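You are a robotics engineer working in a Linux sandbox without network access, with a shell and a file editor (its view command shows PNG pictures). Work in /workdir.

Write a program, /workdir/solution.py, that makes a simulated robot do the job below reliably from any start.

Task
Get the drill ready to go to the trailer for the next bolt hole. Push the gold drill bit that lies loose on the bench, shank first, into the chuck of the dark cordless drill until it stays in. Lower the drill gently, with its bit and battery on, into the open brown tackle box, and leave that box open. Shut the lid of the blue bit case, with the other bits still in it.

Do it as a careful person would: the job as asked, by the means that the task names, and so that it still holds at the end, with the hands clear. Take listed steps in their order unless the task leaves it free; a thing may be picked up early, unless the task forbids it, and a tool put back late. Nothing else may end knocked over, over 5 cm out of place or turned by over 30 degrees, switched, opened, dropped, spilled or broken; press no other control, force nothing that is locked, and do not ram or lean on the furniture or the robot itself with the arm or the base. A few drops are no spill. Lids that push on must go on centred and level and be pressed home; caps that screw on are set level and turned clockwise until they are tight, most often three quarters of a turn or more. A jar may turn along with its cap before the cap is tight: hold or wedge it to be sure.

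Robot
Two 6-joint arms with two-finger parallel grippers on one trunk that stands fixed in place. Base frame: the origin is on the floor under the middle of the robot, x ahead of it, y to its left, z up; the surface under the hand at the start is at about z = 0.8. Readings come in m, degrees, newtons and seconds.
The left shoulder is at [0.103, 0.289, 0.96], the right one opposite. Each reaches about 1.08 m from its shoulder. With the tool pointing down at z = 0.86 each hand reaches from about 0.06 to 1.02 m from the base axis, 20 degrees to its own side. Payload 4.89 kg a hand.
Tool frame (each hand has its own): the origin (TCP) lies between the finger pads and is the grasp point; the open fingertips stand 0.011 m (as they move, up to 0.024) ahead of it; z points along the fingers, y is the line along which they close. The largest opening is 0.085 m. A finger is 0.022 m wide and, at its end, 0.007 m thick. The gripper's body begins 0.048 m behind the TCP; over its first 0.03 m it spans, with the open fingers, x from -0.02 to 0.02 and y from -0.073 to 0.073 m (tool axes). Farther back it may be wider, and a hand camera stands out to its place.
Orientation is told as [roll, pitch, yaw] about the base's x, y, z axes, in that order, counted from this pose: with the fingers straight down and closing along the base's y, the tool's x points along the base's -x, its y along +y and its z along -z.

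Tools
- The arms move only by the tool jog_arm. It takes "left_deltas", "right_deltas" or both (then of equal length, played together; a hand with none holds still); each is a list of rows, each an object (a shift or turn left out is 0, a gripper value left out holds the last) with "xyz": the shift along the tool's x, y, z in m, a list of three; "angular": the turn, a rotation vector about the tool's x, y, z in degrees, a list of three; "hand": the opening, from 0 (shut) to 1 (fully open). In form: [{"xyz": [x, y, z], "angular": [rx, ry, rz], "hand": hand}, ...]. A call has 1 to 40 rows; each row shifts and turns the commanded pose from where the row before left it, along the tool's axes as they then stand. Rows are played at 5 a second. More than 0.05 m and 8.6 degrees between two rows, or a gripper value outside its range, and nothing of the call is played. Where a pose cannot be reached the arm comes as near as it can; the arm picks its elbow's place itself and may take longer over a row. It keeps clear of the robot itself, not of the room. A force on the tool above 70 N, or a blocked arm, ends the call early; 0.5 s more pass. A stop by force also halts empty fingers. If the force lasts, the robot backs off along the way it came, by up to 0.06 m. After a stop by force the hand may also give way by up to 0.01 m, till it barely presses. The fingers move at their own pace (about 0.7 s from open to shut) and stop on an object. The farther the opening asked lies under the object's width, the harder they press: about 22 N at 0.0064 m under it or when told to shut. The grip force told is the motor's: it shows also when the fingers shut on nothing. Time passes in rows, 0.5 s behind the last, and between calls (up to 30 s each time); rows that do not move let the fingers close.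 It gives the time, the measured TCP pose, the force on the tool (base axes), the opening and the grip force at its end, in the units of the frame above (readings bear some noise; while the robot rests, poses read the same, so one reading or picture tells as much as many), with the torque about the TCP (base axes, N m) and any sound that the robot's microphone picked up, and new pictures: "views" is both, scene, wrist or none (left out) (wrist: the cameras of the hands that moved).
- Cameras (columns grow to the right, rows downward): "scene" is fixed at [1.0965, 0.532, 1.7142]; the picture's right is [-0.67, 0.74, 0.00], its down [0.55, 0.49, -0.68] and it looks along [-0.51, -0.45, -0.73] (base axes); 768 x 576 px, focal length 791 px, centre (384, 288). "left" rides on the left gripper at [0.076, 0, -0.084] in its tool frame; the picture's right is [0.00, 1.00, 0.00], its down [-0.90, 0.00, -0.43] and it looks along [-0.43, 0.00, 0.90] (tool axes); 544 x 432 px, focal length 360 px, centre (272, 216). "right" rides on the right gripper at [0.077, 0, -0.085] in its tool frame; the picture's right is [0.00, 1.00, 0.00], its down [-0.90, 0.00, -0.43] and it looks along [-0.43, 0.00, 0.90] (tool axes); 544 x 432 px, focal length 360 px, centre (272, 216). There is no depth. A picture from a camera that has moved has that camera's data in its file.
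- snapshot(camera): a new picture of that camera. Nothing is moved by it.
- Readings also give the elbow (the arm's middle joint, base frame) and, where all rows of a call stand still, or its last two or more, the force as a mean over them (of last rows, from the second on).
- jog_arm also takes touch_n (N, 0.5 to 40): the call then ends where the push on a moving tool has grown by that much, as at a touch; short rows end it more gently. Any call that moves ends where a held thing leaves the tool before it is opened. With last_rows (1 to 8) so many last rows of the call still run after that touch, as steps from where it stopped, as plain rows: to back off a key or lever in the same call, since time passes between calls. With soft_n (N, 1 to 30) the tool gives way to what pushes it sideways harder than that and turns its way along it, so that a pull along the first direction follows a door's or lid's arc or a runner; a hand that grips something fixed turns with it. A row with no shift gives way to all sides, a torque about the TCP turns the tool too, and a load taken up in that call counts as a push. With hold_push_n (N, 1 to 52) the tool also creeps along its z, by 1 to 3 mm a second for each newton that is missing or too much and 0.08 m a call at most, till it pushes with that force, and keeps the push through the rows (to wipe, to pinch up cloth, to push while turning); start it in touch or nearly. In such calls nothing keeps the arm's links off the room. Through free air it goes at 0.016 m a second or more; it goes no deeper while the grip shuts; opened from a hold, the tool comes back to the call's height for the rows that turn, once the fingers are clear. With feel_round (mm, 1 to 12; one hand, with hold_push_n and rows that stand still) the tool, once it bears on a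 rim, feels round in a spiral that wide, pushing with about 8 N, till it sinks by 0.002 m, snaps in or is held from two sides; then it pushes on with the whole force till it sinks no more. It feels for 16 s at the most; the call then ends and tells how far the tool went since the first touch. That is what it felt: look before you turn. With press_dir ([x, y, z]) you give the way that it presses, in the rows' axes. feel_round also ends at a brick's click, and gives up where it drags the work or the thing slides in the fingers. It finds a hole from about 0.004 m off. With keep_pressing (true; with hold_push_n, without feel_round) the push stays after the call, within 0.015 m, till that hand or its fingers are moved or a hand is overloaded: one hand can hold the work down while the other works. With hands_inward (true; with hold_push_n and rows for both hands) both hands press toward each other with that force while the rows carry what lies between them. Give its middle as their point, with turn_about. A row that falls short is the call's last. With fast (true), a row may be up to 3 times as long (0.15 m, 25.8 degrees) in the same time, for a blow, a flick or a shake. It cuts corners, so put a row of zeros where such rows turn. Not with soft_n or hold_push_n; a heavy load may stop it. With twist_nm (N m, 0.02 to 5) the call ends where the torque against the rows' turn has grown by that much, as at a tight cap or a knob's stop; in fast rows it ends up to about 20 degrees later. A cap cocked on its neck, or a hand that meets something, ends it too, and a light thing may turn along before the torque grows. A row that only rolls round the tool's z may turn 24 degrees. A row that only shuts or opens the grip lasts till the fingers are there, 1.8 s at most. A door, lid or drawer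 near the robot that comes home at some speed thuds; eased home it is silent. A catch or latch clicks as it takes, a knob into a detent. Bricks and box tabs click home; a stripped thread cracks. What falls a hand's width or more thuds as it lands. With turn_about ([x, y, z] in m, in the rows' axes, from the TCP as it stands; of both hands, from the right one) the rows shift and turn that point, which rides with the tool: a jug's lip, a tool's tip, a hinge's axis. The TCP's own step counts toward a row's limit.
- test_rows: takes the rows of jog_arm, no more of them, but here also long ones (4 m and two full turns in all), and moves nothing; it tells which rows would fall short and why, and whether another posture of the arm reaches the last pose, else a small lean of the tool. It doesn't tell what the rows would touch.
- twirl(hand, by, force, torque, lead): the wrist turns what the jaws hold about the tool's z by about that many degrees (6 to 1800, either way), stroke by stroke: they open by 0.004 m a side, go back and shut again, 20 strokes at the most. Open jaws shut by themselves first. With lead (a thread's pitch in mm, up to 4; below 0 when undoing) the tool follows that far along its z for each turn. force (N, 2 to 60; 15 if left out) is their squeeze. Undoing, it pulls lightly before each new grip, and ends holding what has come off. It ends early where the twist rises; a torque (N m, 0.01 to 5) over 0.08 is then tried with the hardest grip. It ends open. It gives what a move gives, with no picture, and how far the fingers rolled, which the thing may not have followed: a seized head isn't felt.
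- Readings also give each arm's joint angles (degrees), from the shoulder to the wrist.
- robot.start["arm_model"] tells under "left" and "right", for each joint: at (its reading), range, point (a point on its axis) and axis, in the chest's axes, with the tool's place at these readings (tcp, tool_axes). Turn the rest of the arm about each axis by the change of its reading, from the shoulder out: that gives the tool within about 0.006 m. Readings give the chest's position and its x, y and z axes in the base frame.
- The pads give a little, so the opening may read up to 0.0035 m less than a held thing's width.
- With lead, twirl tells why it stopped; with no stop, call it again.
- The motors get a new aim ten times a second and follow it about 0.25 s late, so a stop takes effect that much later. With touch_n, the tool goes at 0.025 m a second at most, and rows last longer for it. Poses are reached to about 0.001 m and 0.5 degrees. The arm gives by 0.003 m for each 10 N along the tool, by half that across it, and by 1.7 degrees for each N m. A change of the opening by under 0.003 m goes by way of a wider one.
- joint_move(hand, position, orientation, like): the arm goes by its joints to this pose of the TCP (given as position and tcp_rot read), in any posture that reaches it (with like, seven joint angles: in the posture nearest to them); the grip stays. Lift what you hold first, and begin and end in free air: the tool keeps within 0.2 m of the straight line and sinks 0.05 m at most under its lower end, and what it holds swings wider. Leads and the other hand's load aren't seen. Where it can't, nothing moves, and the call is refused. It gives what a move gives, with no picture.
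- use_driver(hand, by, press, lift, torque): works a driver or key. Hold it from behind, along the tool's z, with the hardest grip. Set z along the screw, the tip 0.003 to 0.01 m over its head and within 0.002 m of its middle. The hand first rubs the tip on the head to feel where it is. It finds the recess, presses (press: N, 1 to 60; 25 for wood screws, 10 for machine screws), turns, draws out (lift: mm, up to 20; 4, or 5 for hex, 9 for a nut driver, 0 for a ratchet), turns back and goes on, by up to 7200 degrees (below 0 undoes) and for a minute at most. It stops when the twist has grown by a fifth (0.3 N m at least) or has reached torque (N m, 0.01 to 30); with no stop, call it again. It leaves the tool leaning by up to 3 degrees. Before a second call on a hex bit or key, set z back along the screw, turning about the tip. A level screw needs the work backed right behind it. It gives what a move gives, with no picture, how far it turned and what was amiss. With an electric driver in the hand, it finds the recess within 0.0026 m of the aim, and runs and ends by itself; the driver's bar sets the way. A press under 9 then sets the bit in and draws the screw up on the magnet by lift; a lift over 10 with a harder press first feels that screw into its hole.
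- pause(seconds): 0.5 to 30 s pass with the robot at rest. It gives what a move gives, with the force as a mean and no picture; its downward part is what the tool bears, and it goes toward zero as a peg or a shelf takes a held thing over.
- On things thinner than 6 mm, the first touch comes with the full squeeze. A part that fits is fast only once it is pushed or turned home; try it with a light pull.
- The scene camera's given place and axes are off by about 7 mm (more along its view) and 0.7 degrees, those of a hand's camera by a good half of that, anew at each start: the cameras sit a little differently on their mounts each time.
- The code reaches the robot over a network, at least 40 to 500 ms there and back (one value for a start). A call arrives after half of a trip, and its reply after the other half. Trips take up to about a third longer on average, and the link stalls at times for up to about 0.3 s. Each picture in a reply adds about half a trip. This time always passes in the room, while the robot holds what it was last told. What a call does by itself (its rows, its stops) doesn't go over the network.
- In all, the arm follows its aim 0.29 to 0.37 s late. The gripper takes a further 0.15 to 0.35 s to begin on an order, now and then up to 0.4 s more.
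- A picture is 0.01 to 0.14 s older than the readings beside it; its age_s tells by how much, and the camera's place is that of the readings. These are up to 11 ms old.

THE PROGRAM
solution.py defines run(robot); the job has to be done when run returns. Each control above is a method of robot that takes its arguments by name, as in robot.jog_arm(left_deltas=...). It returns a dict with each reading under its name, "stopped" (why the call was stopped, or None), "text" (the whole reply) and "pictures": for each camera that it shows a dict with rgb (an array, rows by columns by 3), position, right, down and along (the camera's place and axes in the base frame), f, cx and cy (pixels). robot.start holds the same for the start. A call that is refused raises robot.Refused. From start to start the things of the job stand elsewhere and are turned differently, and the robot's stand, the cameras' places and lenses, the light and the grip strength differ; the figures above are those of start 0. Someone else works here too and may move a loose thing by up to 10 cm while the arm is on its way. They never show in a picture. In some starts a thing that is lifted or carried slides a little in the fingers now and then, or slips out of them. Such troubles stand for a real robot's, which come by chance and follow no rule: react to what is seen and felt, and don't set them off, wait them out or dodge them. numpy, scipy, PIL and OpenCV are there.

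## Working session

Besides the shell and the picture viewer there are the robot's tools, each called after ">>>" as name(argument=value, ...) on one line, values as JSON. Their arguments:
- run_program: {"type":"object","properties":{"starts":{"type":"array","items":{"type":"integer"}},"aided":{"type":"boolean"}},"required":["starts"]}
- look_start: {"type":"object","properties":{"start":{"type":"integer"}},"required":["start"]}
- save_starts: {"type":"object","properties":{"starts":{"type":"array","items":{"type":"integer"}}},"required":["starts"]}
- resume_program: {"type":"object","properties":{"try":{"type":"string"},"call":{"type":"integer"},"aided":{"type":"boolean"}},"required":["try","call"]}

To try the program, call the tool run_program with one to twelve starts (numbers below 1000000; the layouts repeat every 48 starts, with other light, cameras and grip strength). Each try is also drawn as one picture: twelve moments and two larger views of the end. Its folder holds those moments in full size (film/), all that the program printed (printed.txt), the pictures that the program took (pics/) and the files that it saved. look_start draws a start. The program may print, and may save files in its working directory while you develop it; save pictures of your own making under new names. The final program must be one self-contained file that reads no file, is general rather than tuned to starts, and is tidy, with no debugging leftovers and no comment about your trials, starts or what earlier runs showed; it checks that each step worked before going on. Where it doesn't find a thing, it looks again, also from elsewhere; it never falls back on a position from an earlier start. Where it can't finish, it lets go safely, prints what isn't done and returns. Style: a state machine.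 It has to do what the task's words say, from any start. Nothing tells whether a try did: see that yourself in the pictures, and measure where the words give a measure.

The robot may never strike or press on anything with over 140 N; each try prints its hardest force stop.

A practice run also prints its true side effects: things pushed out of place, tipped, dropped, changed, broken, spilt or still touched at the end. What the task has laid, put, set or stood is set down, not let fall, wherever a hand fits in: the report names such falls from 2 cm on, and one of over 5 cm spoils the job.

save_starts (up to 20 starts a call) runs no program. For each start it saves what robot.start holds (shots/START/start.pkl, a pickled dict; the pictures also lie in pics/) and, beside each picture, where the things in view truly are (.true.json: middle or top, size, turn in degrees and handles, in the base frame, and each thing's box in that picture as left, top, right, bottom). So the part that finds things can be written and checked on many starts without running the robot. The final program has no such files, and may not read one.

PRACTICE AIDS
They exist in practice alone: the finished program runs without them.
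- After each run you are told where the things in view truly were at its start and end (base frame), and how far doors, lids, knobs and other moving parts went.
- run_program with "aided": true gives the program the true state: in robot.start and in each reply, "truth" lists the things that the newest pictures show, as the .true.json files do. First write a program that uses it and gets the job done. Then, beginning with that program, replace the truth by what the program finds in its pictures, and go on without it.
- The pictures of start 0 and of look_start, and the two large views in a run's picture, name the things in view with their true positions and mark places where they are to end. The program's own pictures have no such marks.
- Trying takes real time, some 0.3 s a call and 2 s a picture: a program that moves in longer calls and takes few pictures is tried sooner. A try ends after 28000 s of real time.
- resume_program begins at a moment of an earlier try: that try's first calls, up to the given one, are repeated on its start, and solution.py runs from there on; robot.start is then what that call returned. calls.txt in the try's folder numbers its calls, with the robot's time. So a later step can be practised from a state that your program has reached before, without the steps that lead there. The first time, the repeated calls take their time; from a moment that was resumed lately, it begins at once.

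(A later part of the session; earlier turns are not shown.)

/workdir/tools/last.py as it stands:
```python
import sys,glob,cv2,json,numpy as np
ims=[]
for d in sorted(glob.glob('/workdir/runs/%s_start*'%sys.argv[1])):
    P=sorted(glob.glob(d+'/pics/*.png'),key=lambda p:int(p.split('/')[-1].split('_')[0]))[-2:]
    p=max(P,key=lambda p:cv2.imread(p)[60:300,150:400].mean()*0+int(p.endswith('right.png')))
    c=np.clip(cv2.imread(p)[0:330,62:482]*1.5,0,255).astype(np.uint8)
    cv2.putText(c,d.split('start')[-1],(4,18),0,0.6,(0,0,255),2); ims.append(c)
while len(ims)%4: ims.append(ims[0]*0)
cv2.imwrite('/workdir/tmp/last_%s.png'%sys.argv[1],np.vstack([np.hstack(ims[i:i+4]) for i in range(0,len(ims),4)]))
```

View /workdir/tmp/last_063.png

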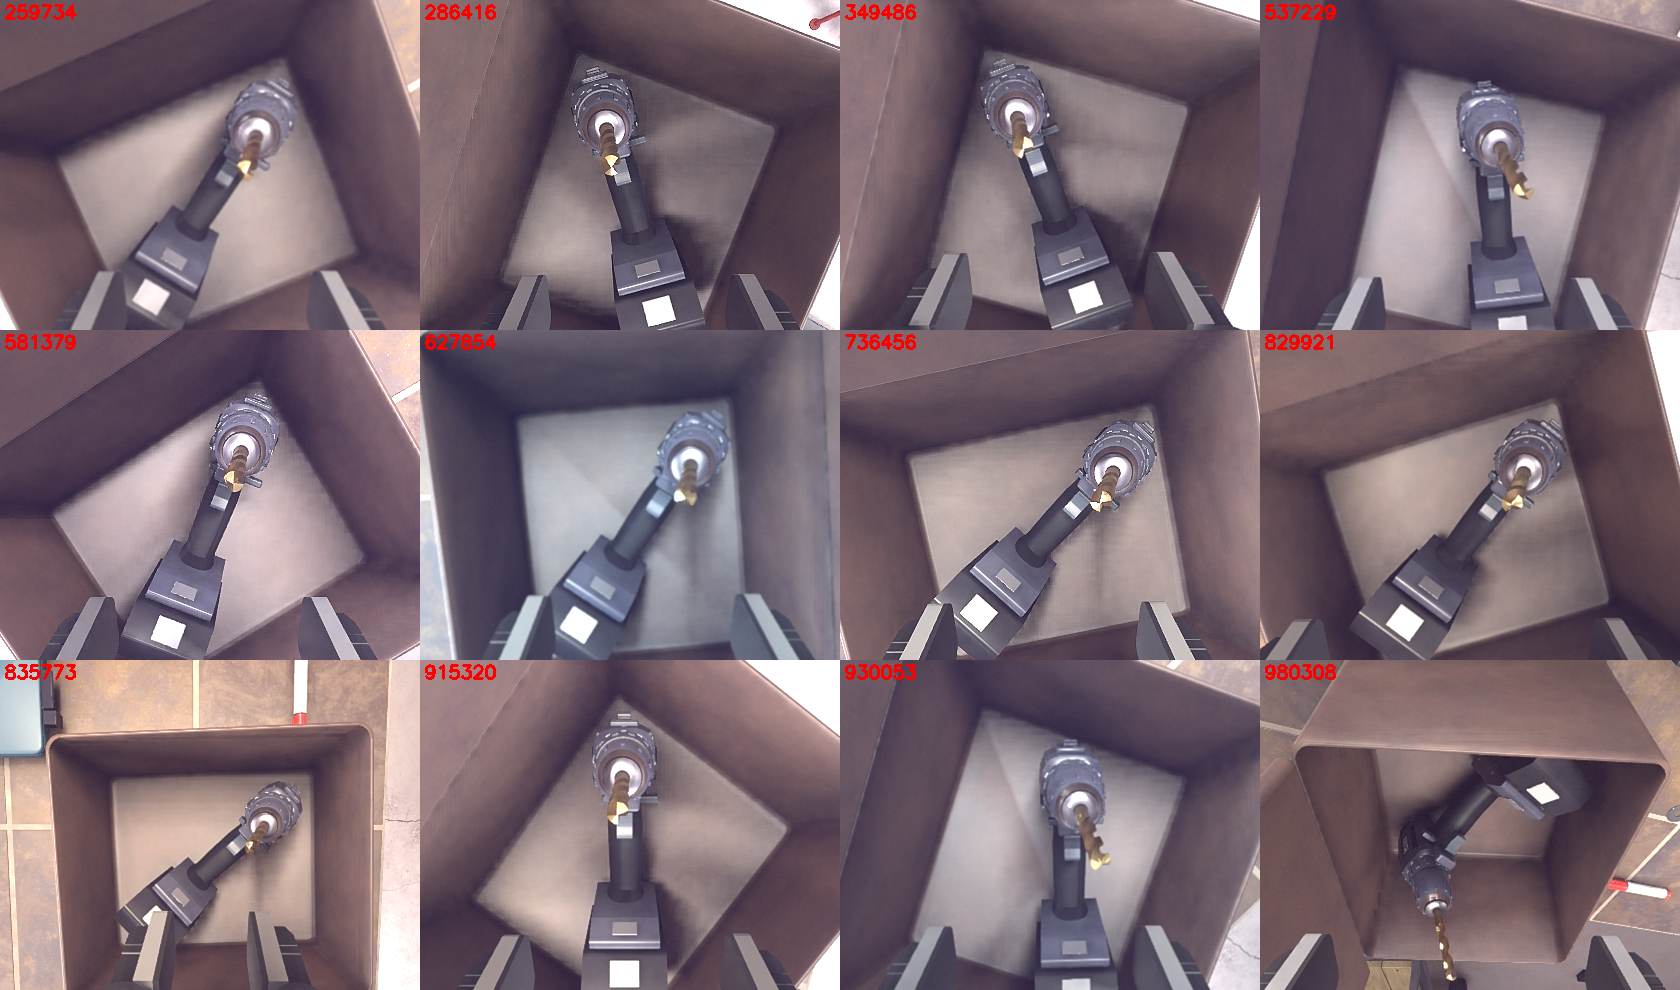

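>>> run_program(starts=[296924,657547,669545,130986,956045,371647,855296,672563,767762,225228,420641,955218])

```text
start 296924: the program ran to its end; ended at 981 s after 462 calls; force stops 0; side effects: none; picture: runs/064_start296924/film.png
truly, at the start (base frame, m): drill chuck middle [0.574, -0.061, 0.948], turned to 0.0 degrees (shut 0.0, open 360.0); black cordless drill middle [0.544, -0.076, 0.86], turned -63.0 degrees; tackle box top [0.84, -0.232, 0.804], turned 130.0 degrees; blue bit case lid middle [0.702, 0.246, 0.888], turned to 112.0 degrees (shut 0.0, open 112.0); tackle box lid middle [0.749, -0.123, 1.136], turned to 98.0 degrees (shut 0.0, open 98.0); drill clutch ring middle [0.585, -0.055, 0.913], turned to 0.0 degrees (shut 0.0, open 120.0); drill trigger middle [0.545, -0.076, 0.886], slid to -0.0 (shut 0.0, open 0.008); drill battery middle [0.431, -0.134, 0.864], turned -63.0 degrees; drill direction switch middle [0.568, -0.07, 0.873], slid to 0.005 (shut -0.005, open 0.005); drill speed switch middle [0.625, -0.035, 0.891], slid to 0.0 (shut 0.0, open 0.01); thickest drill bit middle [0.736, 0.132, 0.809], turned -135.0 degrees; thick drill bit middle [0.759, 0.149, 0.808], turned -135.0 degrees; large drill bit middle [0.442, -0.102, 0.805], turned 26.0 degrees; blue bit case middle [0.776, 0.172, 0.811], turned -135.0 degrees; medium drill bit middle [0.785, 0.163, 0.807], turned -135.0 degrees; thin drill bit middle [0.807, 0.18, 0.806], turned -135.0 degrees
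truly, at the end (base frame, m): drill chuck middle [0.857, -0.159, 0.952], turned to 0.9 degrees (shut 0.0, open 360.0); black cordless drill middle [0.849, -0.192, 0.864], turned -14.0 degrees; blue bit case lid middle [0.78, 0.168, 0.826], turned to -0.0 degrees (shut 0.0, open 112.0)
truly, parts that move: drill chuck turns from 0 (shut) to 360 (open) degrees: 0 at the start, 0 to 0.9 on the way, 0.9 at the end; blue bit case lid turns from 0 (shut) to 112 (open) degrees: 112 at the start, -0 to 112 on the way, -0 at the end; tackle box lid turns from 0 (shut) to 98 (open) degrees: 98 at the start, 98 to 98 on the way, 98 at the end; drill clutch ring turns from 0 (shut) to 120 (open) degrees: 0 at the start, 0 to 0 on the way, 0 at the end; drill trigger slides from 0 (shut) to 8 (open) mm: -0 at the start, -0 to -0 on the way, -0 at the end; drill direction switch slides from -5 (shut) to 5 (open) mm: 5 at the start, 5 to 5 on the way, 5 at the end; drill speed switch slides from 0 (shut) to 10 (open) mm: 0 at the start, 0 to 0 on the way, 0 at the end; blue bit case latch slides from 0 (shut) to 22 (open) mm: 0 at the start, 0 to 0 on the way, 0 at the end
The job is done.

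start 657547: the program ran to its end; ended at 741 s after 310 calls; force stops 0; side effects: none; picture: runs/064_start657547/film.png
truly, at the start (base frame, m): drill chuck middle [0.544, 0.128, 0.948], turned to -0.0 degrees (shut 0.0, open 360.0); black cordless drill middle [0.51, 0.131, 0.86], turned -94.0 degrees; tackle box top [0.823, 0.02, 0.804], turned 142.0 degrees; blue bit case lid middle [0.702, 0.387, 0.888], turned to 112.0 degrees (shut 0.0, open 112.0); tackle box lid middle [0.711, 0.108, 1.136], turned to 98.0 degrees (shut 0.0, open 98.0); drill clutch ring middle [0.556, 0.127, 0.913], turned to 0.0 degrees (shut 0.0, open 120.0); drill trigger middle [0.51, 0.131, 0.886], slid to -0.0 (shut 0.0, open 0.008); drill speed switch middle [0.601, 0.124, 0.891], slid to 0.0 (shut 0.0, open 0.01); drill direction switch middle [0.534, 0.124, 0.873], slid to 0.005 (shut -0.005, open 0.005); thickest drill bit middle [0.736, 0.274, 0.809], turned -135.0 degrees; thick drill bit middle [0.759, 0.29, 0.808], turned -135.0 degrees; drill battery middle [0.383, 0.141, 0.864], turned -94.0 degrees; blue bit case middle [0.776, 0.313, 0.811], turned -135.0 degrees; medium drill bit middle [0.785, 0.304, 0.807], turned -135.0 degrees
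truly, at the end (base frame, m): drill chuck middle [0.82, 0.094, 0.952], turned to 0.1 degrees (shut 0.0, open 360.0); black cordless drill middle [0.818, 0.06, 0.864], turned -2.0 degrees; tackle box top [0.823, 0.02, 0.804], turned 142.0 degrees; blue bit case lid middle [0.78, 0.309, 0.826], turned to -0.0 degrees (shut 0.0, open 112.0)
truly, parts that move: drill chuck turns from 0 (shut) to 360 (open) degrees: -0 at the start, -0 to 0.6 on the way, 0.1 at the end; blue bit case lid turns from 0 (shut) to 112 (open) degrees: 112 at the start, -0 to 112 on the way, -0 at the end; tackle box lid turns from 0 (shut) to 98 (open) degrees: 98 at the start, 98 to 98 on the way, 98 at the end; drill clutch ring turns from 0 (shut) to 120 (open) degrees: 0 at the start, 0 to 0 on the way, 0 at the end; drill trigger slides from 0 (shut) to 8 (open) mm: -0 at the start, -0 to -0 on the way, -0 at the end; drill speed switch slides from 0 (shut) to 10 (open) mm: 0 at the start, 0 to 0 on the way, 0 at the end; drill direction switch slides from -5 (shut) to 5 (open) mm: 5 at the start, 5 to 5 on the way, 5 at the end; blue bit case latch slides from 0 (shut) to 22 (open) mm: 0.1 at the start, 0 to 0.1 on the way, 0 at the end
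The job is done.

start 669545: the program ran to its end; ended at 655 s after 267 calls; force stops 0; side effects: none; picture: runs/064_start669545/film.png
truly, at the start (base frame, m): drill chuck middle [0.754, 0.095, 0.948], turned to -0.0 degrees (shut 0.0, open 360.0); black cordless drill middle [0.72, 0.098, 0.86], turned -96.0 degrees; tackle box top [0.92, -0.134, 0.804], turned 41.0 degrees; blue bit case lid middle [0.702, 0.387, 0.888], turned to 112.0 degrees (shut 0.0, open 112.0); drill battery middle [0.594, 0.111, 0.864], turned -96.0 degrees; drill trigger middle [0.72, 0.098, 0.886], slid to -0.0 (shut 0.0, open 0.008); thickest drill bit middle [0.736, 0.274, 0.809], turned -135.0 degrees; drill clutch ring middle [0.766, 0.094, 0.913], turned to 0.0 degrees (shut 0.0, open 120.0); thick drill bit middle [0.759, 0.29, 0.808], turned -135.0 degrees; drill direction switch middle [0.743, 0.091, 0.873], slid to 0.005 (shut -0.005, open 0.005); blue bit case middle [0.776, 0.313, 0.811], turned -135.0 degrees; medium drill bit middle [0.785, 0.304, 0.807], turned -135.0 degrees; thin drill bit middle [0.807, 0.321, 0.806], turned -135.0 degrees; blue bit case latch middle [0.809, 0.226, 0.818], slid to 0.0 (shut 0.0, open 0.022); drill speed switch middle [0.811, 0.089, 0.891], slid to 0.0 (shut 0.0, open 0.01)
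truly, at the end (base frame, m): drill chuck middle [0.993, -0.147, 0.952], turned to -0.1 degrees (shut 0.0, open 360.0); black cordless drill middle [0.96, -0.139, 0.864], turned -103.0 degrees; tackle box top [0.92, -0.134, 0.804], turned 41.0 degrees; blue bit case lid middle [0.78, 0.309, 0.826], turned to -0.0 degrees (shut 0.0, open 112.0)
truly, parts that move: drill chuck turns from 0 (shut) to 360 (open) degrees: -0 at the start, -0.1 to 0.1 on the way, -0.1 at the end; blue bit case lid turns from 0 (shut) to 112 (open) degrees: 112 at the start, -0 to 112 on the way, -0 at the end; drill trigger slides from 0 (shut) to 8 (open) mm: -0 at the start, -0 to -0 on the way, -0 at the end; drill clutch ring turns from 0 (shut) to 120 (open) degrees: 0 at the start, 0 to 0 on the way, 0 at the end; drill direction switch slides from -5 (shut) to 5 (open) mm: 5 at the start, 5 to 5 on the way, 5 at the end; blue bit case latch slides from 0 (shut) to 22 (open) mm: 0 at the start, 0 to 0 on the way, -0 at the end; drill speed switch slides from 0 (shut) to 10 (open) mm: 0 at the start, 0 to 0 on the way, 0 at the end; tackle box lid turns from 0 (shut) to 98 (open) degrees: 98 at the start, 98 to 98 on the way, 98 at the end
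The job is done.

start 130986: the program ran to its end; ended at 680 s after 297 calls; force stops 0; side effects: none; picture: runs/064_start130986/film.png
truly, at the start (base frame, m): drill chuck middle [0.49, 0.102, 0.948], turned to -0.0 degrees (shut 0.0, open 360.0); black cordless drill middle [0.461, 0.084, 0.86], turned -58.0 degrees; tackle box top [0.778, -0.202, 0.804], turned -140.0 degrees; blue bit case lid middle [0.702, 0.316, 0.888], turned to 112.0 degrees (shut 0.0, open 112.0); tackle box lid middle [0.669, -0.293, 1.136], turned to 98.0 degrees (shut 0.0, open 98.0); drill clutch ring middle [0.5, 0.109, 0.913], turned to 0.0 degrees (shut 0.0, open 120.0); drill trigger middle [0.462, 0.085, 0.886], slid to -0.0 (shut 0.0, open 0.008); drill direction switch middle [0.484, 0.093, 0.873], slid to 0.005 (shut -0.005, open 0.005); drill battery middle [0.354, 0.017, 0.864], turned -58.0 degrees; drill speed switch middle [0.538, 0.133, 0.891], slid to 0.0 (shut 0.0, open 0.01); large drill bit middle [0.47, -0.045, 0.805], turned -135.0 degrees; thickest drill bit middle [0.736, 0.203, 0.809], turned -135.0 degrees; thick drill bit middle [0.759, 0.219, 0.808], turned -135.0 degrees; blue bit case middle [0.776, 0.243, 0.811], turned -135.0 degrees; medium drill bit middle [0.785, 0.233, 0.807], turned -135.0 degrees; thin drill bit middle [0.807, 0.251, 0.806], turned -135.0 degrees
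truly, at the end (base frame, m): drill chuck middle [0.777, -0.28, 0.952], turned to 0.1 degrees (shut 0.0, open 360.0); black cordless drill middle [0.777, -0.245, 0.864], turned 180.0 degrees; blue bit case lid middle [0.78, 0.238, 0.826], turned to -0.0 degrees (shut 0.0, open 112.0)
truly, parts that move: drill chuck turns from 0 (shut) to 360 (open) degrees: -0 at the start, -0.2 to 0.1 on the way, 0.1 at the end; blue bit case lid turns from 0 (shut) to 112 (open) degrees: 112 at the start, -0 to 112 on the way, -0 at the end; tackle box lid turns from 0 (shut) to 98 (open) degrees: 98 at the start, 98 to 98 on the way, 98 at the end; drill clutch ring turns from 0 (shut) to 120 (open) degrees: 0 at the start, 0 to 0 on the way, 0 at the end; drill trigger slides from 0 (shut) to 8 (open) mm: -0 at the start, -0 to -0 on the way, -0 at the end; drill direction switch slides from -5 (shut) to 5 (open) mm: 5 at the start, 5 to 5 on the way, 5 at the end; drill speed switch slides from 0 (shut) to 10 (open) mm: 0 at the start, 0 to 0 on the way, 0 at the end; blue bit case latch slides from 0 (shut) to 22 (open) mm: 0 at the start, 0 to 0 on the way, 0 at the end
The job is done.

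start 956045: the program ran to its end; ended at 633 s after 268 calls; force stops 0; side effects: none; picture: runs/064_start956045/film.png
truly, at the start (base frame, m): drill chuck middle [0.528, 0.271, 0.948], turned to -0.0 degrees (shut 0.0, open 360.0); black cordless drill middle [0.51, 0.242, 0.86], turned -30.0 degrees; tackle box top [0.947, -0.177, 0.804], turned 68.0 degrees; blue bit case lid middle [0.737, 0.352, 0.888], turned to 112.0 degrees (shut 0.0, open 112.0); drill clutch ring middle [0.534, 0.282, 0.913], turned to 0.0 degrees (shut 0.0, open 120.0); drill speed switch middle [0.556, 0.321, 0.891], slid to 0.0 (shut 0.0, open 0.01); drill battery middle [0.447, 0.132, 0.864], turned -30.0 degrees; drill trigger middle [0.511, 0.242, 0.886], slid to -0.0 (shut 0.0, open 0.008); large drill bit middle [0.505, -0.01, 0.805], turned -135.0 degrees; drill direction switch middle [0.527, 0.26, 0.873], slid to 0.005 (shut -0.005, open 0.005)
truly, at the end (base frame, m): drill chuck middle [1.018, -0.156, 0.952], turned to 0.1 degrees (shut 0.0, open 360.0); black cordless drill middle [0.985, -0.164, 0.864], turned -76.0 degrees; tackle box top [0.947, -0.178, 0.804], turned 68.0 degrees; blue bit case lid middle [0.815, 0.274, 0.826], turned to -0.0 degrees (shut 0.0, open 112.0)
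truly, parts that move: drill chuck turns from 0 (shut) to 360 (open) degrees: -0 at the start, -0 to 0.1 on the way, 0.1 at the end; blue bit case lid turns from 0 (shut) to 112 (open) degrees: 112 at the start, -0 to 112 on the way, -0 at the end; drill clutch ring turns from 0 (shut) to 120 (open) degrees: 0 at the start, 0 to 0 on the way, 0 at the end; drill speed switch slides from 0 (shut) to 10 (open) mm: 0 at the start, 0 to 0 on the way, 0 at the end; drill trigger slides from 0 (shut) to 8 (open) mm: -0 at the start, -0 to -0 on the way, -0 at the end; drill direction switch slides from -5 (shut) to 5 (open) mm: 5 at the start, 5 to 5 on the way, 5 at the end; blue bit case latch slides from 0 (shut) to 22 (open) mm: 0 at the start, 0 to 0 on the way, -0 at the end; tackle box lid turns from 0 (shut) to 98 (open) degrees: 98 at the start, 98 to 98 on the way, 98 at the end
The job is done.

start 371647: the program ran to its end; ended at 851 s after 381 calls; force stops 0; side effects: none; picture: runs/064_start371647/film.png
truly, at the start (base frame, m): drill chuck middle [0.525, 0.031, 0.948], turned to -0.0 degrees (shut 0.0, open 360.0); black cordless drill middle [0.541, 0.061, 0.86], turned 151.0 degrees; blue bit case lid middle [0.707, 0.253, 0.888], turned to 112.0 degrees (shut 0.0, open 112.0); drill battery middle [0.602, 0.172, 0.864], turned 151.0 degrees; drill trigger middle [0.541, 0.06, 0.886], slid to -0.0 (shut 0.0, open 0.008); thickest drill bit middle [0.736, 0.137, 0.809], turned -138.0 degrees; thick drill bit middle [0.759, 0.152, 0.808], turned -138.0 degrees; blue bit case middle [0.777, 0.175, 0.811], turned -138.0 degrees; drill speed switch middle [0.497, -0.019, 0.891], slid to 0.0 (shut 0.0, open 0.01); medium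 drill bit middle [0.785, 0.165, 0.807], turned -138.0 degrees; drill clutch ring middle [0.519, 0.02, 0.913], turned to 0.0 degrees (shut 0.0, open 120.0); thin drill bit middle [0.808, 0.182, 0.806], turned -138.0 degrees; drill direction switch middle [0.525, 0.042, 0.873], slid to 0.005 (shut -0.005, open 0.005); thinnest drill bit middle [0.832, 0.197, 0.806], turned -138.0 degrees; blue bit case latch middle [0.805, 0.086, 0.818], slid to -0.0 (shut 0.0, open 0.022); large drill bit middle [0.47, -0.116, 0.805], turned -135.0 degrees
truly, at the end (base frame, m): drill chuck middle [0.966, -0.179, 0.952], turned to -3.7 degrees (shut 0.0, open 360.0); black cordless drill middle [0.941, -0.201, 0.864], turned -49.0 degrees; blue bit case lid middle [0.78, 0.171, 0.826], turned to -0.0 degrees (shut 0.0, open 112.0)
truly, parts that move: drill chuck turns from 0 (shut) to 360 (open) degrees: -0 at the start, -3.7 to -0 on the way, -3.7 at the end; blue bit case lid turns from 0 (shut) to 112 (open) degrees: 112 at the start, -0 to 112 on the way, -0 at the end; drill trigger slides from 0 (shut) to 8 (open) mm: -0 at the start, -0 to -0 on the way, -0 at the end; drill speed switch slides from 0 (shut) to 10 (open) mm: 0 at the start, 0 to 0 on the way, 0 at the end; drill clutch ring turns from 0 (shut) to 120 (open) degrees: 0 at the start, 0 to 0 on the way, 0 at the end; drill direction switch slides from -5 (shut) to 5 (open) mm: 5 at the start, 5 to 5 on the way, 5 at the end; blue bit case latch slides from 0 (shut) to 22 (open) mm: -0 at the start, -0 to -0 on the way, 0 at the end; tackle box lid turns from 0 (shut) to 98 (open) degrees: 98 at the start, 98 to 98 on the way, 98 at the end
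Setback: stopped in row 8 (right hand): the held thing left the tool; the commanded pose is now the measured one
The job is done.

start 855296: the program ran to its end; ended at 822 s after 330 calls; force stops 0; side effects: none; picture: runs/064_start855296/film.png
truly, at the start (base frame, m): drill chuck middle [0.52, 0.082, 0.948], turned to -0.0 degrees (shut 0.0, open 360.0); black cordless drill middle [0.539, 0.11, 0.86], turned 145.0 degrees; tackle box top [0.662, -0.129, 0.804], turned -136.0 degrees; blue bit case lid middle [0.667, 0.352, 0.888], turned to 112.0 degrees (shut 0.0, open 112.0); tackle box lid middle [0.559, -0.227, 1.136], turned to 98.0 degrees (shut 0.0, open 98.0); brown tackle box middle [0.659, -0.131, 0.895], turned -136.0 degrees; drill clutch ring middle [0.513, 0.072, 0.913], turned to 0.0 degrees (shut 0.0, open 120.0); drill speed switch middle [0.487, 0.035, 0.891], slid to 0.0 (shut 0.0, open 0.01); drill trigger middle [0.539, 0.109, 0.886], slid to -0.0 (shut 0.0, open 0.008); large drill bit middle [0.434, -0.01, 0.805], turned -135.0 degrees; drill battery middle [0.612, 0.214, 0.864], turned 145.0 degrees; drill direction switch middle [0.521, 0.093, 0.873], slid to 0.005 (shut -0.005, open 0.005)
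truly, at the end (base frame, m): drill chuck middle [0.664, -0.205, 0.952], turned to 0.2 degrees (shut 0.0, open 360.0); black cordless drill middle [0.661, -0.171, 0.864], turned -176.0 degrees; blue bit case lid middle [0.745, 0.274, 0.826], turned to -0.0 degrees (shut 0.0, open 112.0); tackle box lid middle [0.559, -0.227, 1.136], turned to 98.0 degrees (shut 0.0, open 98.0)
truly, parts that move: drill chuck turns from 0 (shut) to 360 (open) degrees: -0 at the start, -0 to 0.2 on the way, 0.2 at the end; blue bit case lid turns from 0 (shut) to 112 (open) degrees: 112 at the start, -0 to 112 on the way, -0 at the end; tackle box lid turns from 0 (shut) to 98 (open) degrees: 98 at the start, 98 to 98 on the way, 98 at the end; drill clutch ring turns from 0 (shut) to 120 (open) degrees: 0 at the start, 0 to 0 on the way, 0 at the end; drill speed switch slides from 0 (shut) to 10 (open) mm: 0 at the start, 0 to 0 on the way, 0 at the end; drill trigger slides from 0 (shut) to 8 (open) mm: -0 at the start, -0 to -0 on the way, -0 at the end; drill direction switch slides from -5 (shut) to 5 (open) mm: 5 at the start, 5 to 5 on the way, 5 at the end; blue bit case latch slides from 0 (shut) to 22 (open) mm: 0 at the start, 0 to 0 on the way, 0 at the end
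Setback: stopped in row 11 (left hand): the held thing left the tool; the commanded pose is now the measured one
The job is done.

start 672563: the program ran to its end; ended at 679 s after 297 calls; force stops 0; side effects: none; picture: runs/064_start672563/film.png
truly, at the start (base frame, m): drill chuck middle [0.411, 0.026, 0.948], turned to -0.0 degrees (shut 0.0, open 360.0); black cordless drill middle [0.433, 0.052, 0.86], turned 138.0 degrees; tackle box top [0.886, -0.132, 0.804], turned -106.0 degrees; blue bit case lid middle [0.702, 0.316, 0.888], turned to 112.0 degrees (shut 0.0, open 112.0); drill battery middle [0.518, 0.146, 0.864], turned 138.0 degrees; drill clutch ring middle [0.403, 0.017, 0.913], turned to 0.0 degrees (shut 0.0, open 120.0); drill trigger middle [0.433, 0.051, 0.886], slid to -0.0 (shut 0.0, open 0.008); drill speed switch middle [0.373, -0.016, 0.891], slid to 0.0 (shut 0.0, open 0.01); drill direction switch middle [0.413, 0.037, 0.873], slid to 0.005 (shut -0.005, open 0.005); large drill bit middle [0.47, -0.045, 0.805], turned -135.0 degrees; thickest drill bit middle [0.736, 0.203, 0.809], turned -135.0 degrees; thick drill bit middle [0.759, 0.219, 0.808], turned -135.0 degrees; blue bit case middle [0.776, 0.243, 0.811], turned -135.0 degrees; medium drill bit middle [0.785, 0.233, 0.807], turned -135.0 degrees; tackle box lid middle [0.846, -0.268, 1.136], turned to 98.0 degrees (shut 0.0, open 98.0); thin drill bit middle [0.807, 0.251, 0.806], turned -135.0 degrees
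truly, at the end (base frame, m): drill chuck middle [0.956, -0.111, 0.952], turned to 0.0 degrees (shut 0.0, open 360.0); black cordless drill middle [0.925, -0.125, 0.864], turned -66.0 degrees; tackle box top [0.886, -0.132, 0.804], turned -106.0 degrees; blue bit case lid middle [0.78, 0.238, 0.826], turned to -0.0 degrees (shut 0.0, open 112.0)
truly, parts that move: drill chuck turns from 0 (shut) to 360 (open) degrees: -0 at the start, -0.8 to -0 on the way, 0 at the end; blue bit case lid turns from 0 (shut) to 112 (open) degrees: 112 at the start, -0 to 112 on the way, -0 at the end; drill clutch ring turns from 0 (shut) to 120 (open) degrees: 0 at the start, 0 to 0 on the way, 0 at the end; drill trigger slides from 0 (shut) to 8 (open) mm: -0 at the start, -0 to -0 on the way, -0 at the end; drill speed switch slides from 0 (shut) to 10 (open) mm: 0 at the start, 0 to 0 on the way, 0 at the end; drill direction switch slides from -5 (shut) to 5 (open) mm: 5 at the start, 5 to 5 on the way, 5 at the end; tackle box lid turns from 0 (shut) to 98 (open) degrees: 98 at the start, 98 to 98 on the way, 98 at the end; blue bit case latch slides from 0 (shut) to 22 (open) mm: 0 at the start, 0 to 0 on the way, 0 at the end
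The job is done.

start 767762: the program ran to its end; ended at 750 s after 331 calls; force stops 0; side effects: none; picture: runs/064_start767762/film.png
truly, at the start (base frame, m): drill chuck middle [0.611, 0.008, 0.948], turned to -0.0 degrees (shut 0.0, open 360.0); black cordless drill middle [0.643, 0.02, 0.86], turned 111.0 degrees; tackle box top [0.825, -0.238, 0.804], turned -41.0 degrees; blue bit case lid middle [0.702, 0.316, 0.888], turned to 112.0 degrees (shut 0.0, open 112.0); drill clutch ring middle [0.6, 0.004, 0.913], turned to 0.0 degrees (shut 0.0, open 120.0); drill speed switch middle [0.557, -0.012, 0.891], slid to 0.0 (shut 0.0, open 0.01); drill trigger middle [0.642, 0.02, 0.886], slid to -0.0 (shut 0.0, open 0.008); drill direction switch middle [0.618, 0.016, 0.873], slid to 0.005 (shut -0.005, open 0.005); large drill bit middle [0.47, -0.045, 0.805], turned -135.0 degrees; thickest drill bit middle [0.736, 0.203, 0.809], turned -135.0 degrees; brown tackle box middle [0.828, -0.241, 0.895], turned -41.0 degrees; thick drill bit middle [0.759, 0.219, 0.808], turned -135.0 degrees; tackle box lid middle [0.932, -0.332, 1.136], turned to 98.0 degrees (shut 0.0, open 98.0); drill battery middle [0.761, 0.065, 0.864], turned 111.0 degrees; blue bit case middle [0.776, 0.243, 0.811], turned -135.0 degrees; medium drill bit middle [0.785, 0.233, 0.807], turned -135.0 degrees
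truly, at the end (base frame, m): drill chuck middle [0.901, -0.228, 0.952], turned to 0.0 degrees (shut 0.0, open 360.0); black cordless drill middle [0.867, -0.233, 0.864], turned -81.0 degrees; tackle box top [0.825, -0.238, 0.804], turned -41.0 degrees; blue bit case lid middle [0.78, 0.238, 0.826], turned to -0.0 degrees (shut 0.0, open 112.0)
truly, parts that move: drill chuck turns from 0 (shut) to 360 (open) degrees: -0 at the start, -0.3 to 0.1 on the way, 0 at the end; blue bit case lid turns from 0 (shut) to 112 (open) degrees: 112 at the start, -0 to 112 on the way, -0 at the end; drill clutch ring turns from 0 (shut) to 120 (open) degrees: 0 at the start, 0 to 0 on the way, 0 at the end; drill speed switch slides from 0 (shut) to 10 (open) mm: 0 at the start, 0 to 0 on the way, 0 at the end; drill trigger slides from 0 (shut) to 8 (open) mm: -0 at the start, -0 to -0 on the way, -0 at the end; drill direction switch slides from -5 (shut) to 5 (open) mm: 5 at the start, 5 to 5 on the way, 5 at the end; tackle box lid turns from 0 (shut) to 98 (open) degrees: 98 at the start, 98 to 98 on the way, 98 at the end; blue bit case latch slides from 0 (shut) to 22 (open) mm: 0 at the start, 0 to 0 on the way, 0 at the end
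The job is done.

start 225228: the program ran to its end; ended at 1127 s after 482 calls; force stops 0; side effects: none; picture: runs/064_start225228/film.png
truly, at the start (base frame, m): drill chuck middle [0.679, -0.028, 0.948], turned to -0.0 degrees (shut 0.0, open 360.0); black cordless drill middle [0.65, -0.011, 0.86], turned -119.0 degrees; tackle box top [0.901, -0.215, 0.804], turned 126.0 degrees; blue bit case lid middle [0.737, 0.352, 0.888], turned to 112.0 degrees (shut 0.0, open 112.0); tackle box lid middle [0.818, -0.1, 1.136], turned to 98.0 degrees (shut 0.0, open 98.0); drill clutch ring middle [0.69, -0.033, 0.913], turned to 0.0 degrees (shut 0.0, open 120.0); drill trigger middle [0.65, -0.011, 0.886], slid to -0.0 (shut 0.0, open 0.008); drill direction switch middle [0.668, -0.027, 0.873], slid to 0.005 (shut -0.005, open 0.005); drill battery middle [0.539, 0.051, 0.864], turned -119.0 degrees; large drill bit middle [0.505, -0.01, 0.805], turned -135.0 degrees
truly, at the end (base frame, m): drill chuck middle [0.917, -0.138, 0.952], turned to 0.1 degrees (shut 0.0, open 360.0); black cordless drill middle [0.907, -0.171, 0.864], turned -17.0 degrees; blue bit case lid middle [0.815, 0.274, 0.826], turned to -0.0 degrees (shut 0.0, open 112.0)
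truly, parts that move: drill chuck turns from 0 (shut) to 360 (open) degrees: -0 at the start, -0 to 0.5 on the way, 0.1 at the end; blue bit case lid turns from 0 (shut) to 112 (open) degrees: 112 at the start, -0 to 112 on the way, -0 at the end; tackle box lid turns from 0 (shut) to 98 (open) degrees: 98 at the start, 98 to 98 on the way, 98 at the end; drill clutch ring turns from 0 (shut) to 120 (open) degrees: 0 at the start, 0 to 0 on the way, 0 at the end; drill trigger slides from 0 (shut) to 8 (open) mm: -0 at the start, -0 to -0 on the way, -0 at the end; drill direction switch slides from -5 (shut) to 5 (open) mm: 5 at the start, 5 to 5 on the way, 5 at the end; blue bit case latch slides from 0 (shut) to 22 (open) mm: 0 at the start, 0 to 0 on the way, 0 at the end; drill speed switch slides from 0 (shut) to 10 (open) mm: 0 at the start, 0 to 0 on the way, 0 at the end
Setback: the fingers missed the bit
Setback: the fingers missed the bit
The job is done.

start 420641: the program ran to its end; ended at 885 s after 387 calls; force stops 0; side effects: none; picture: runs/064_start420641/film.png
truly, at the start (base frame, m): drill chuck middle [0.778, -0.022, 0.948], turned to -0.0 degrees (shut 0.0, open 360.0); black cordless drill middle [0.802, 0.003, 0.86], turned 135.0 degrees; blue bit case lid middle [0.737, 0.281, 0.888], turned to 112.0 degrees (shut 0.0, open 112.0); large drill bit middle [0.505, -0.081, 0.805], turned -135.0 degrees; drill speed switch middle [0.738, -0.063, 0.891], slid to 0.0 (shut 0.0, open 0.01); drill clutch ring middle [0.77, -0.03, 0.913], turned to 0.0 degrees (shut 0.0, open 120.0)
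truly, at the end (base frame, m): drill chuck middle [0.97, -0.304, 0.952], turned to -0.0 degrees (shut 0.0, open 360.0); black cordless drill middle [0.944, -0.282, 0.864], turned -131.0 degrees; blue bit case lid middle [0.815, 0.203, 0.826], turned to -0.0 degrees (shut 0.0, open 112.0)
truly, parts that move: drill chuck turns from 0 (shut) to 360 (open) degrees: -0 at the start, -0.3 to -0 on the way, -0 at the end; blue bit case lid turns from 0 (shut) to 112 (open) degrees: 112 at the start, -0 to 112 on the way, -0 at the end; drill speed switch slides from 0 (shut) to 10 (open) mm: 0 at the start, 0 to 0 on the way, 0 at the end; drill clutch ring turns from 0 (shut) to 120 (open) degrees: 0 at the start, 0 to 0 on the way, 0 at the end; blue bit case latch slides from 0 (shut) to 22 (open) mm: 2.9 at the start, 2.9 to 2.9 on the way, 2.9 at the end; drill trigger slides from 0 (shut) to 8 (open) mm: -0 at the start, -0 to -0 on the way, -0 at the end; drill direction switch slides from -5 (shut) to 5 (open) mm: 5 at the start, 5 to 5 on the way, 5 at the end; tackle box lid turns from 0 (shut) to 98 (open) degrees: 98 at the start, 98 to 98 on the way, 98 at the end
Setback: stopped in row 13 (right hand): the held thing left the tool; the commanded pose is now the measured one
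The job is done.

start 955218: the program ran to its end; ended at 771 s after 344 calls; force stops 0; side effects: none; picture: runs/064_start955218/film.png
truly, at the start (base frame, m): drill chuck middle [0.514, 0.125, 0.948], turned to -0.0 degrees (shut 0.0, open 360.0); black cordless drill middle [0.519, 0.091, 0.86], turned 9.0 degrees; blue bit case lid middle [0.737, 0.281, 0.888], turned to 112.0 degrees (shut 0.0, open 112.0); tackle box lid middle [0.735, -0.144, 1.136], turned to 98.0 degrees (shut 0.0, open 98.0); drill speed switch middle [0.506, 0.182, 0.891], slid to 0.0 (shut 0.0, open 0.01); drill clutch ring middle [0.513, 0.137, 0.913], turned to 0.0 degrees (shut 0.0, open 120.0); drill battery middle [0.538, -0.034, 0.864], turned 9.0 degrees; drill direction switch middle [0.521, 0.116, 0.873], slid to 0.005 (shut -0.005, open 0.005); drill trigger middle [0.519, 0.092, 0.886], slid to -0.0 (shut 0.0, open 0.008); large drill bit middle [0.505, -0.081, 0.805], turned -135.0 degrees
truly, at the end (base frame, m): drill chuck middle [0.831, -0.204, 0.952], turned to -0.1 degrees (shut 0.0, open 360.0); black cordless drill middle [0.815, -0.234, 0.864], turned -27.0 degrees; blue bit case lid middle [0.815, 0.203, 0.826], turned to -0.0 degrees (shut 0.0, open 112.0)
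truly, parts that move: drill chuck turns from 0 (shut) to 360 (open) degrees: -0 at the start, -0.4 to -0 on the way, -0.1 at the end; blue bit case lid turns from 0 (shut) to 112 (open) degrees: 112 at the start, -0 to 112 on the way, -0 at the end; tackle box lid turns from 0 (shut) to 98 (open) degrees: 98 at the start, 98 to 98 on the way, 98 at the end; drill speed switch slides from 0 (shut) to 10 (open) mm: 0 at the start, 0 to 0 on the way, 0 at the end; drill clutch ring turns from 0 (shut) to 120 (open) degrees: 0 at the start, 0 to 0 on the way, 0 at the end; drill direction switch slides from -5 (shut) to 5 (open) mm: 5 at the start, 5 to 5 on the way, 5 at the end; drill trigger slides from 0 (shut) to 8 (open) mm: -0 at the start, -0 to -0 on the way, -0 at the end; blue bit case latch slides from 0 (shut) to 22 (open) mm: 0 at the start, 0 to 0 on the way, 0 at the end
The job is done.
```

```bash
cd /workdir; python tools/last.py 064; d=runs/064_start225228; ls $d/pics | grep png | tr '\n' ' ' | sed 's/.png//g; s/_left/l/g; s/_right/r/g'
```

```text
000l 000r 000_scene 013l 018l 023l 028r 033r 038r 053r 055l 066l 087l 091l 096l 101r 105r 110r 122r 124l 130r 145l 149l 154l 158r 162r 167r 179r 181l 189r 204l 209l 213l 217r 222r 226r 237l 239r 247l 262l 264r 271r 274r 307l 311l 316l 320r 324r 328r 340r 342l 359l 380l 384l 388l 392r 396r 401r 409l 420r 430l 440r 450l 452r 471l 475l 479l 484r 488r 492r 500l 511r 521l 530r 
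```

View /workdir/tmp/last_064.png

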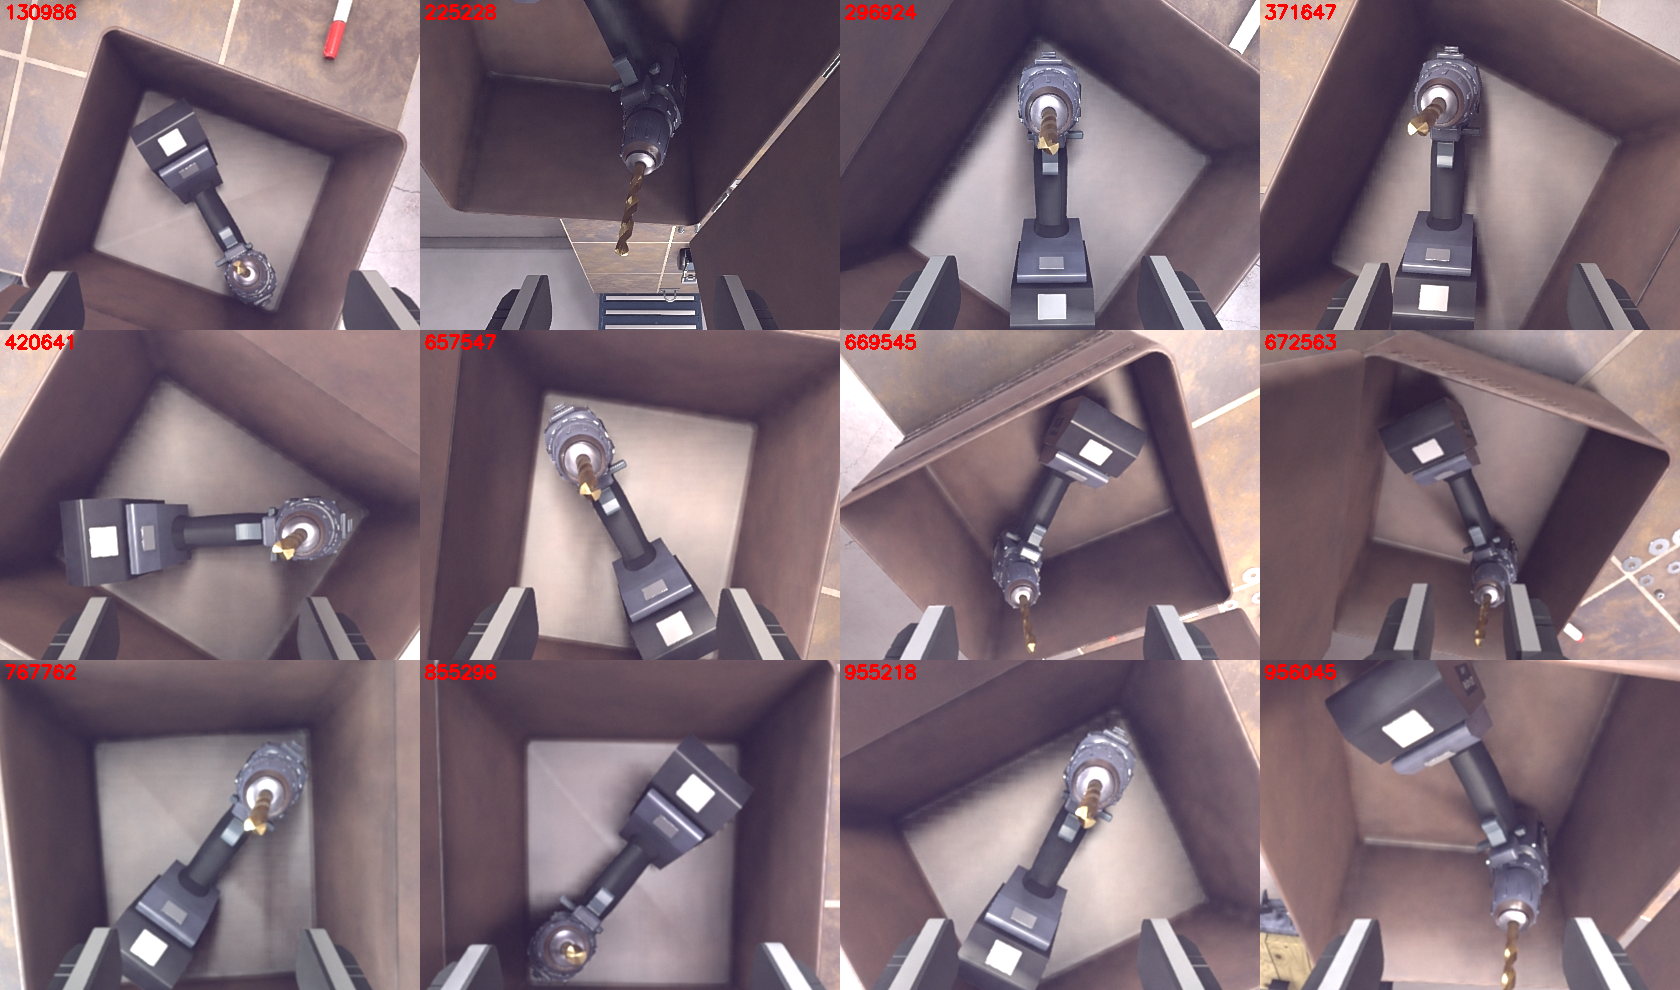

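```bash
cd /workdir && md5sum solution.py tmp/final_v3.py && ls runs | tail -14 && cat runs/064_start225228/printed.txt && ls runs/064_start225228/pics | tr '\n' ' '
```

```text
5e9daf4997e2b9dbc234cac21af99f2f  solution.py
5e9daf4997e2b9dbc234cac21af99f2f  tmp/final_v3.py
063_start930053
063_start980308
064_start130986
064_start225228
064_start296924
064_start371647
064_start420641
064_start657547
064_start669545
064_start672563
064_start767762
064_start855296
064_start955218
064_start956045
Setback: the fingers missed the bit
Setback: the fingers missed the bit
The job is done.
000_left.json 000_left.png 000_right.json 000_right.png 000_scene.json 000_scene.png 013_left.json 013_left.png 018_left.json 018_left.png 023_left.json 023_left.png 028_right.json 028_right.png 033_right.json 033_right.png 038_right.json 038_right.png 053_right.json 053_right.png 055_left.json 055_left.png 066_left.json 066_left.png 087_left.json 087_left.png 091_left.json 091_left.png 096_left.json 096_left.png 101_right.json 101_right.png 105_right.json 105_right.png 110_right.json 110_right.png 122_right.json 122_right.png 124_left.json 124_left.png 130_right.json 130_right.png 145_left.json 145_left.png 149_left.json 149_left.png 154_left.json 154_left.png 158_right.json 158_right.png 162_right.json 162_right.png 167_right.json 167_right.png 179_right.json 179_right.png 181_left.json 181_left.png 189_right.json 189_right.png 204_left.json 204_left.png 209_left.json 209_left.png 213_left.json 213_left.png 217_right.json 217_right.png 222_right.json 222_right.png 226_right.json 226_right.png 237_left.json 237_left.png 239_right.json 239_right.png 247_left.json 247_left.png 262_left.json 262_left.png 264_right.json 264_right.png 271_right.json 271_right.png 274_right.json 274_right.png 307_left.json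 307_left.png 311_left.json 311_left.png 316_left.json 316_left.png 320_right.json 320_right.png 324_right.json 324_right.png 328_right.json 328_right.png 340_right.json 340_right.png 342_left.json 342_left.png 359_left.json 359_left.png 380_left.json 380_left.png 384_left.json 384_left.png 388_left.json 388_left.png 392_right.json 392_right.png 396_right.json 396_right.png 401_right.json 401_right.png 409_left.json 409_left.png 420_right.json 420_right.png 430_left.json 430_left.png 440_right.json 440_right.png 450_left.json 450_left.png 452_right.json 452_right.png 471_left.json 471_left.png 475_left.json 475_left.png 479_left.json 479_left.png 484_right.json 484_right.png 488_right.json 488_right.png 492_right.json 492_right.png 500_left.json 500_left.png 511_right.json 511_right.png 521_left.json 521_left.png 530_right.json 530_right.png 
```

```bash
cd /workdir && sed -n 100,215p runs/064_start225228/calls.txt | cut -c1-170
```

```text
100 251.9 s jog_arm
101 255.2 s jog_arm
102 256.5 s jog_arm
103 257.8 s pause
104 258.0 s snapshot
105 260.8 s jog_arm
106 262.1 s jog_arm
107 263.3 s jog_arm
108 265.2 s jog_arm
109 267.5 s jog_arm
110 270.6 s jog_arm
111 273.9 s jog_arm
112 276.8 s jog_arm
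113 279.5 s jog_arm
114 282.4 s jog_arm
115 285.1 s jog_arm
116 286.3 s pause
117 286.5 s snapshot
118 289.1 s jog_arm
119 291.6 s jog_arm
120 292.8 s pause
121 293.0 s snapshot
122 296.1 s jog_arm
123 299.0 s jog_arm
124 300.3 s pause
125 300.5 s snapshot
126 303.6 s jog_arm
127 306.5 s jog_arm
128 307.8 s pause
129 308.0 s snapshot
130 310.7 s jog_arm
131 313.1 s jog_arm
132 314.4 s pause
133 314.6 s snapshot
134 317.7 s jog_arm
135 320.6 s jog_arm
136 321.8 s pause
137 322.0 s snapshot
138 325.1 s jog_arm
139 328.1 s jog_arm
140 333.9 s jog_arm
141 338.0 s jog_arm
142 340.9 s jog_arm
143 343.6 s jog_arm
144 346.3 s jog_arm
145 349.0 s jog_arm
146 352.0 s jog_arm
147 353.3 s pause
148 353.5 s snapshot
149 354.8 s pause
150 355.0 s snapshot
151 358.2 s jog_arm
152 361.5 s jog_arm
153 362.8 s jog_arm
154 364.1 s jog_arm
155 365.3 s jog_arm
156 366.5 s pause
157 366.8 s snapshot
158 369.5 s jog_arm
159 370.8 s jog_arm
160 372.0 s jog_arm
161 373.7 s jog_arm
162 375.5 s jog_arm
163 378.6 s jog_arm
164 382.0 s jog_arm
165 385.2 s jog_arm
166 388.0 s jog_arm
167 390.7 s jog_arm
168 393.4 s jog_arm
169 396.0 s jog_arm
170 397.2 s pause
171 397.4 s snapshot
172 400.1 s jog_arm
173 402.6 s jog_arm
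174 403.8 s pause
175 404.1 s snapshot
176 407.1 s jog_arm
177 410.0 s jog_arm
178 411.2 s pause
179 411.4 s snapshot
180 414.5 s jog_arm
181 417.4 s jog_arm
182 418.6 s pause
183 418.9 s snapshot
184 421.5 s jog_arm
185 424.0 s jog_arm
186 425.2 s pause
187 425.4 s snapshot
188 428.5 s jog_arm
189 431.3 s jog_arm
190 432.6 s pause
191 432.8 s snapshot
192 435.9 s jog_arm
193 438.8 s jog_arm
194 448.0 s jog_arm
195 451.8 s jog_arm
196 454.5 s jog_arm
197 457.2 s jog_arm
198 459.9 s jog_arm
199 463.0 s jog_arm
200 464.2 s pause
201 464.4 s snapshot
202 465.7 s pause
203 465.9 s snapshot
204 469.0 s jog_arm
205 472.3 s jog_arm
206 473.6 s jog_arm
207 474.8 s jog_arm
208 476.1 s jog_arm
209 477.3 s pause
210 477.5 s snapshot
211 480.3 s jog_arm
212 481.7 s jog_arm
213 483.0 s jog_arm
214 484.2 s jog_arm
215 486.1 s jog_arm
```

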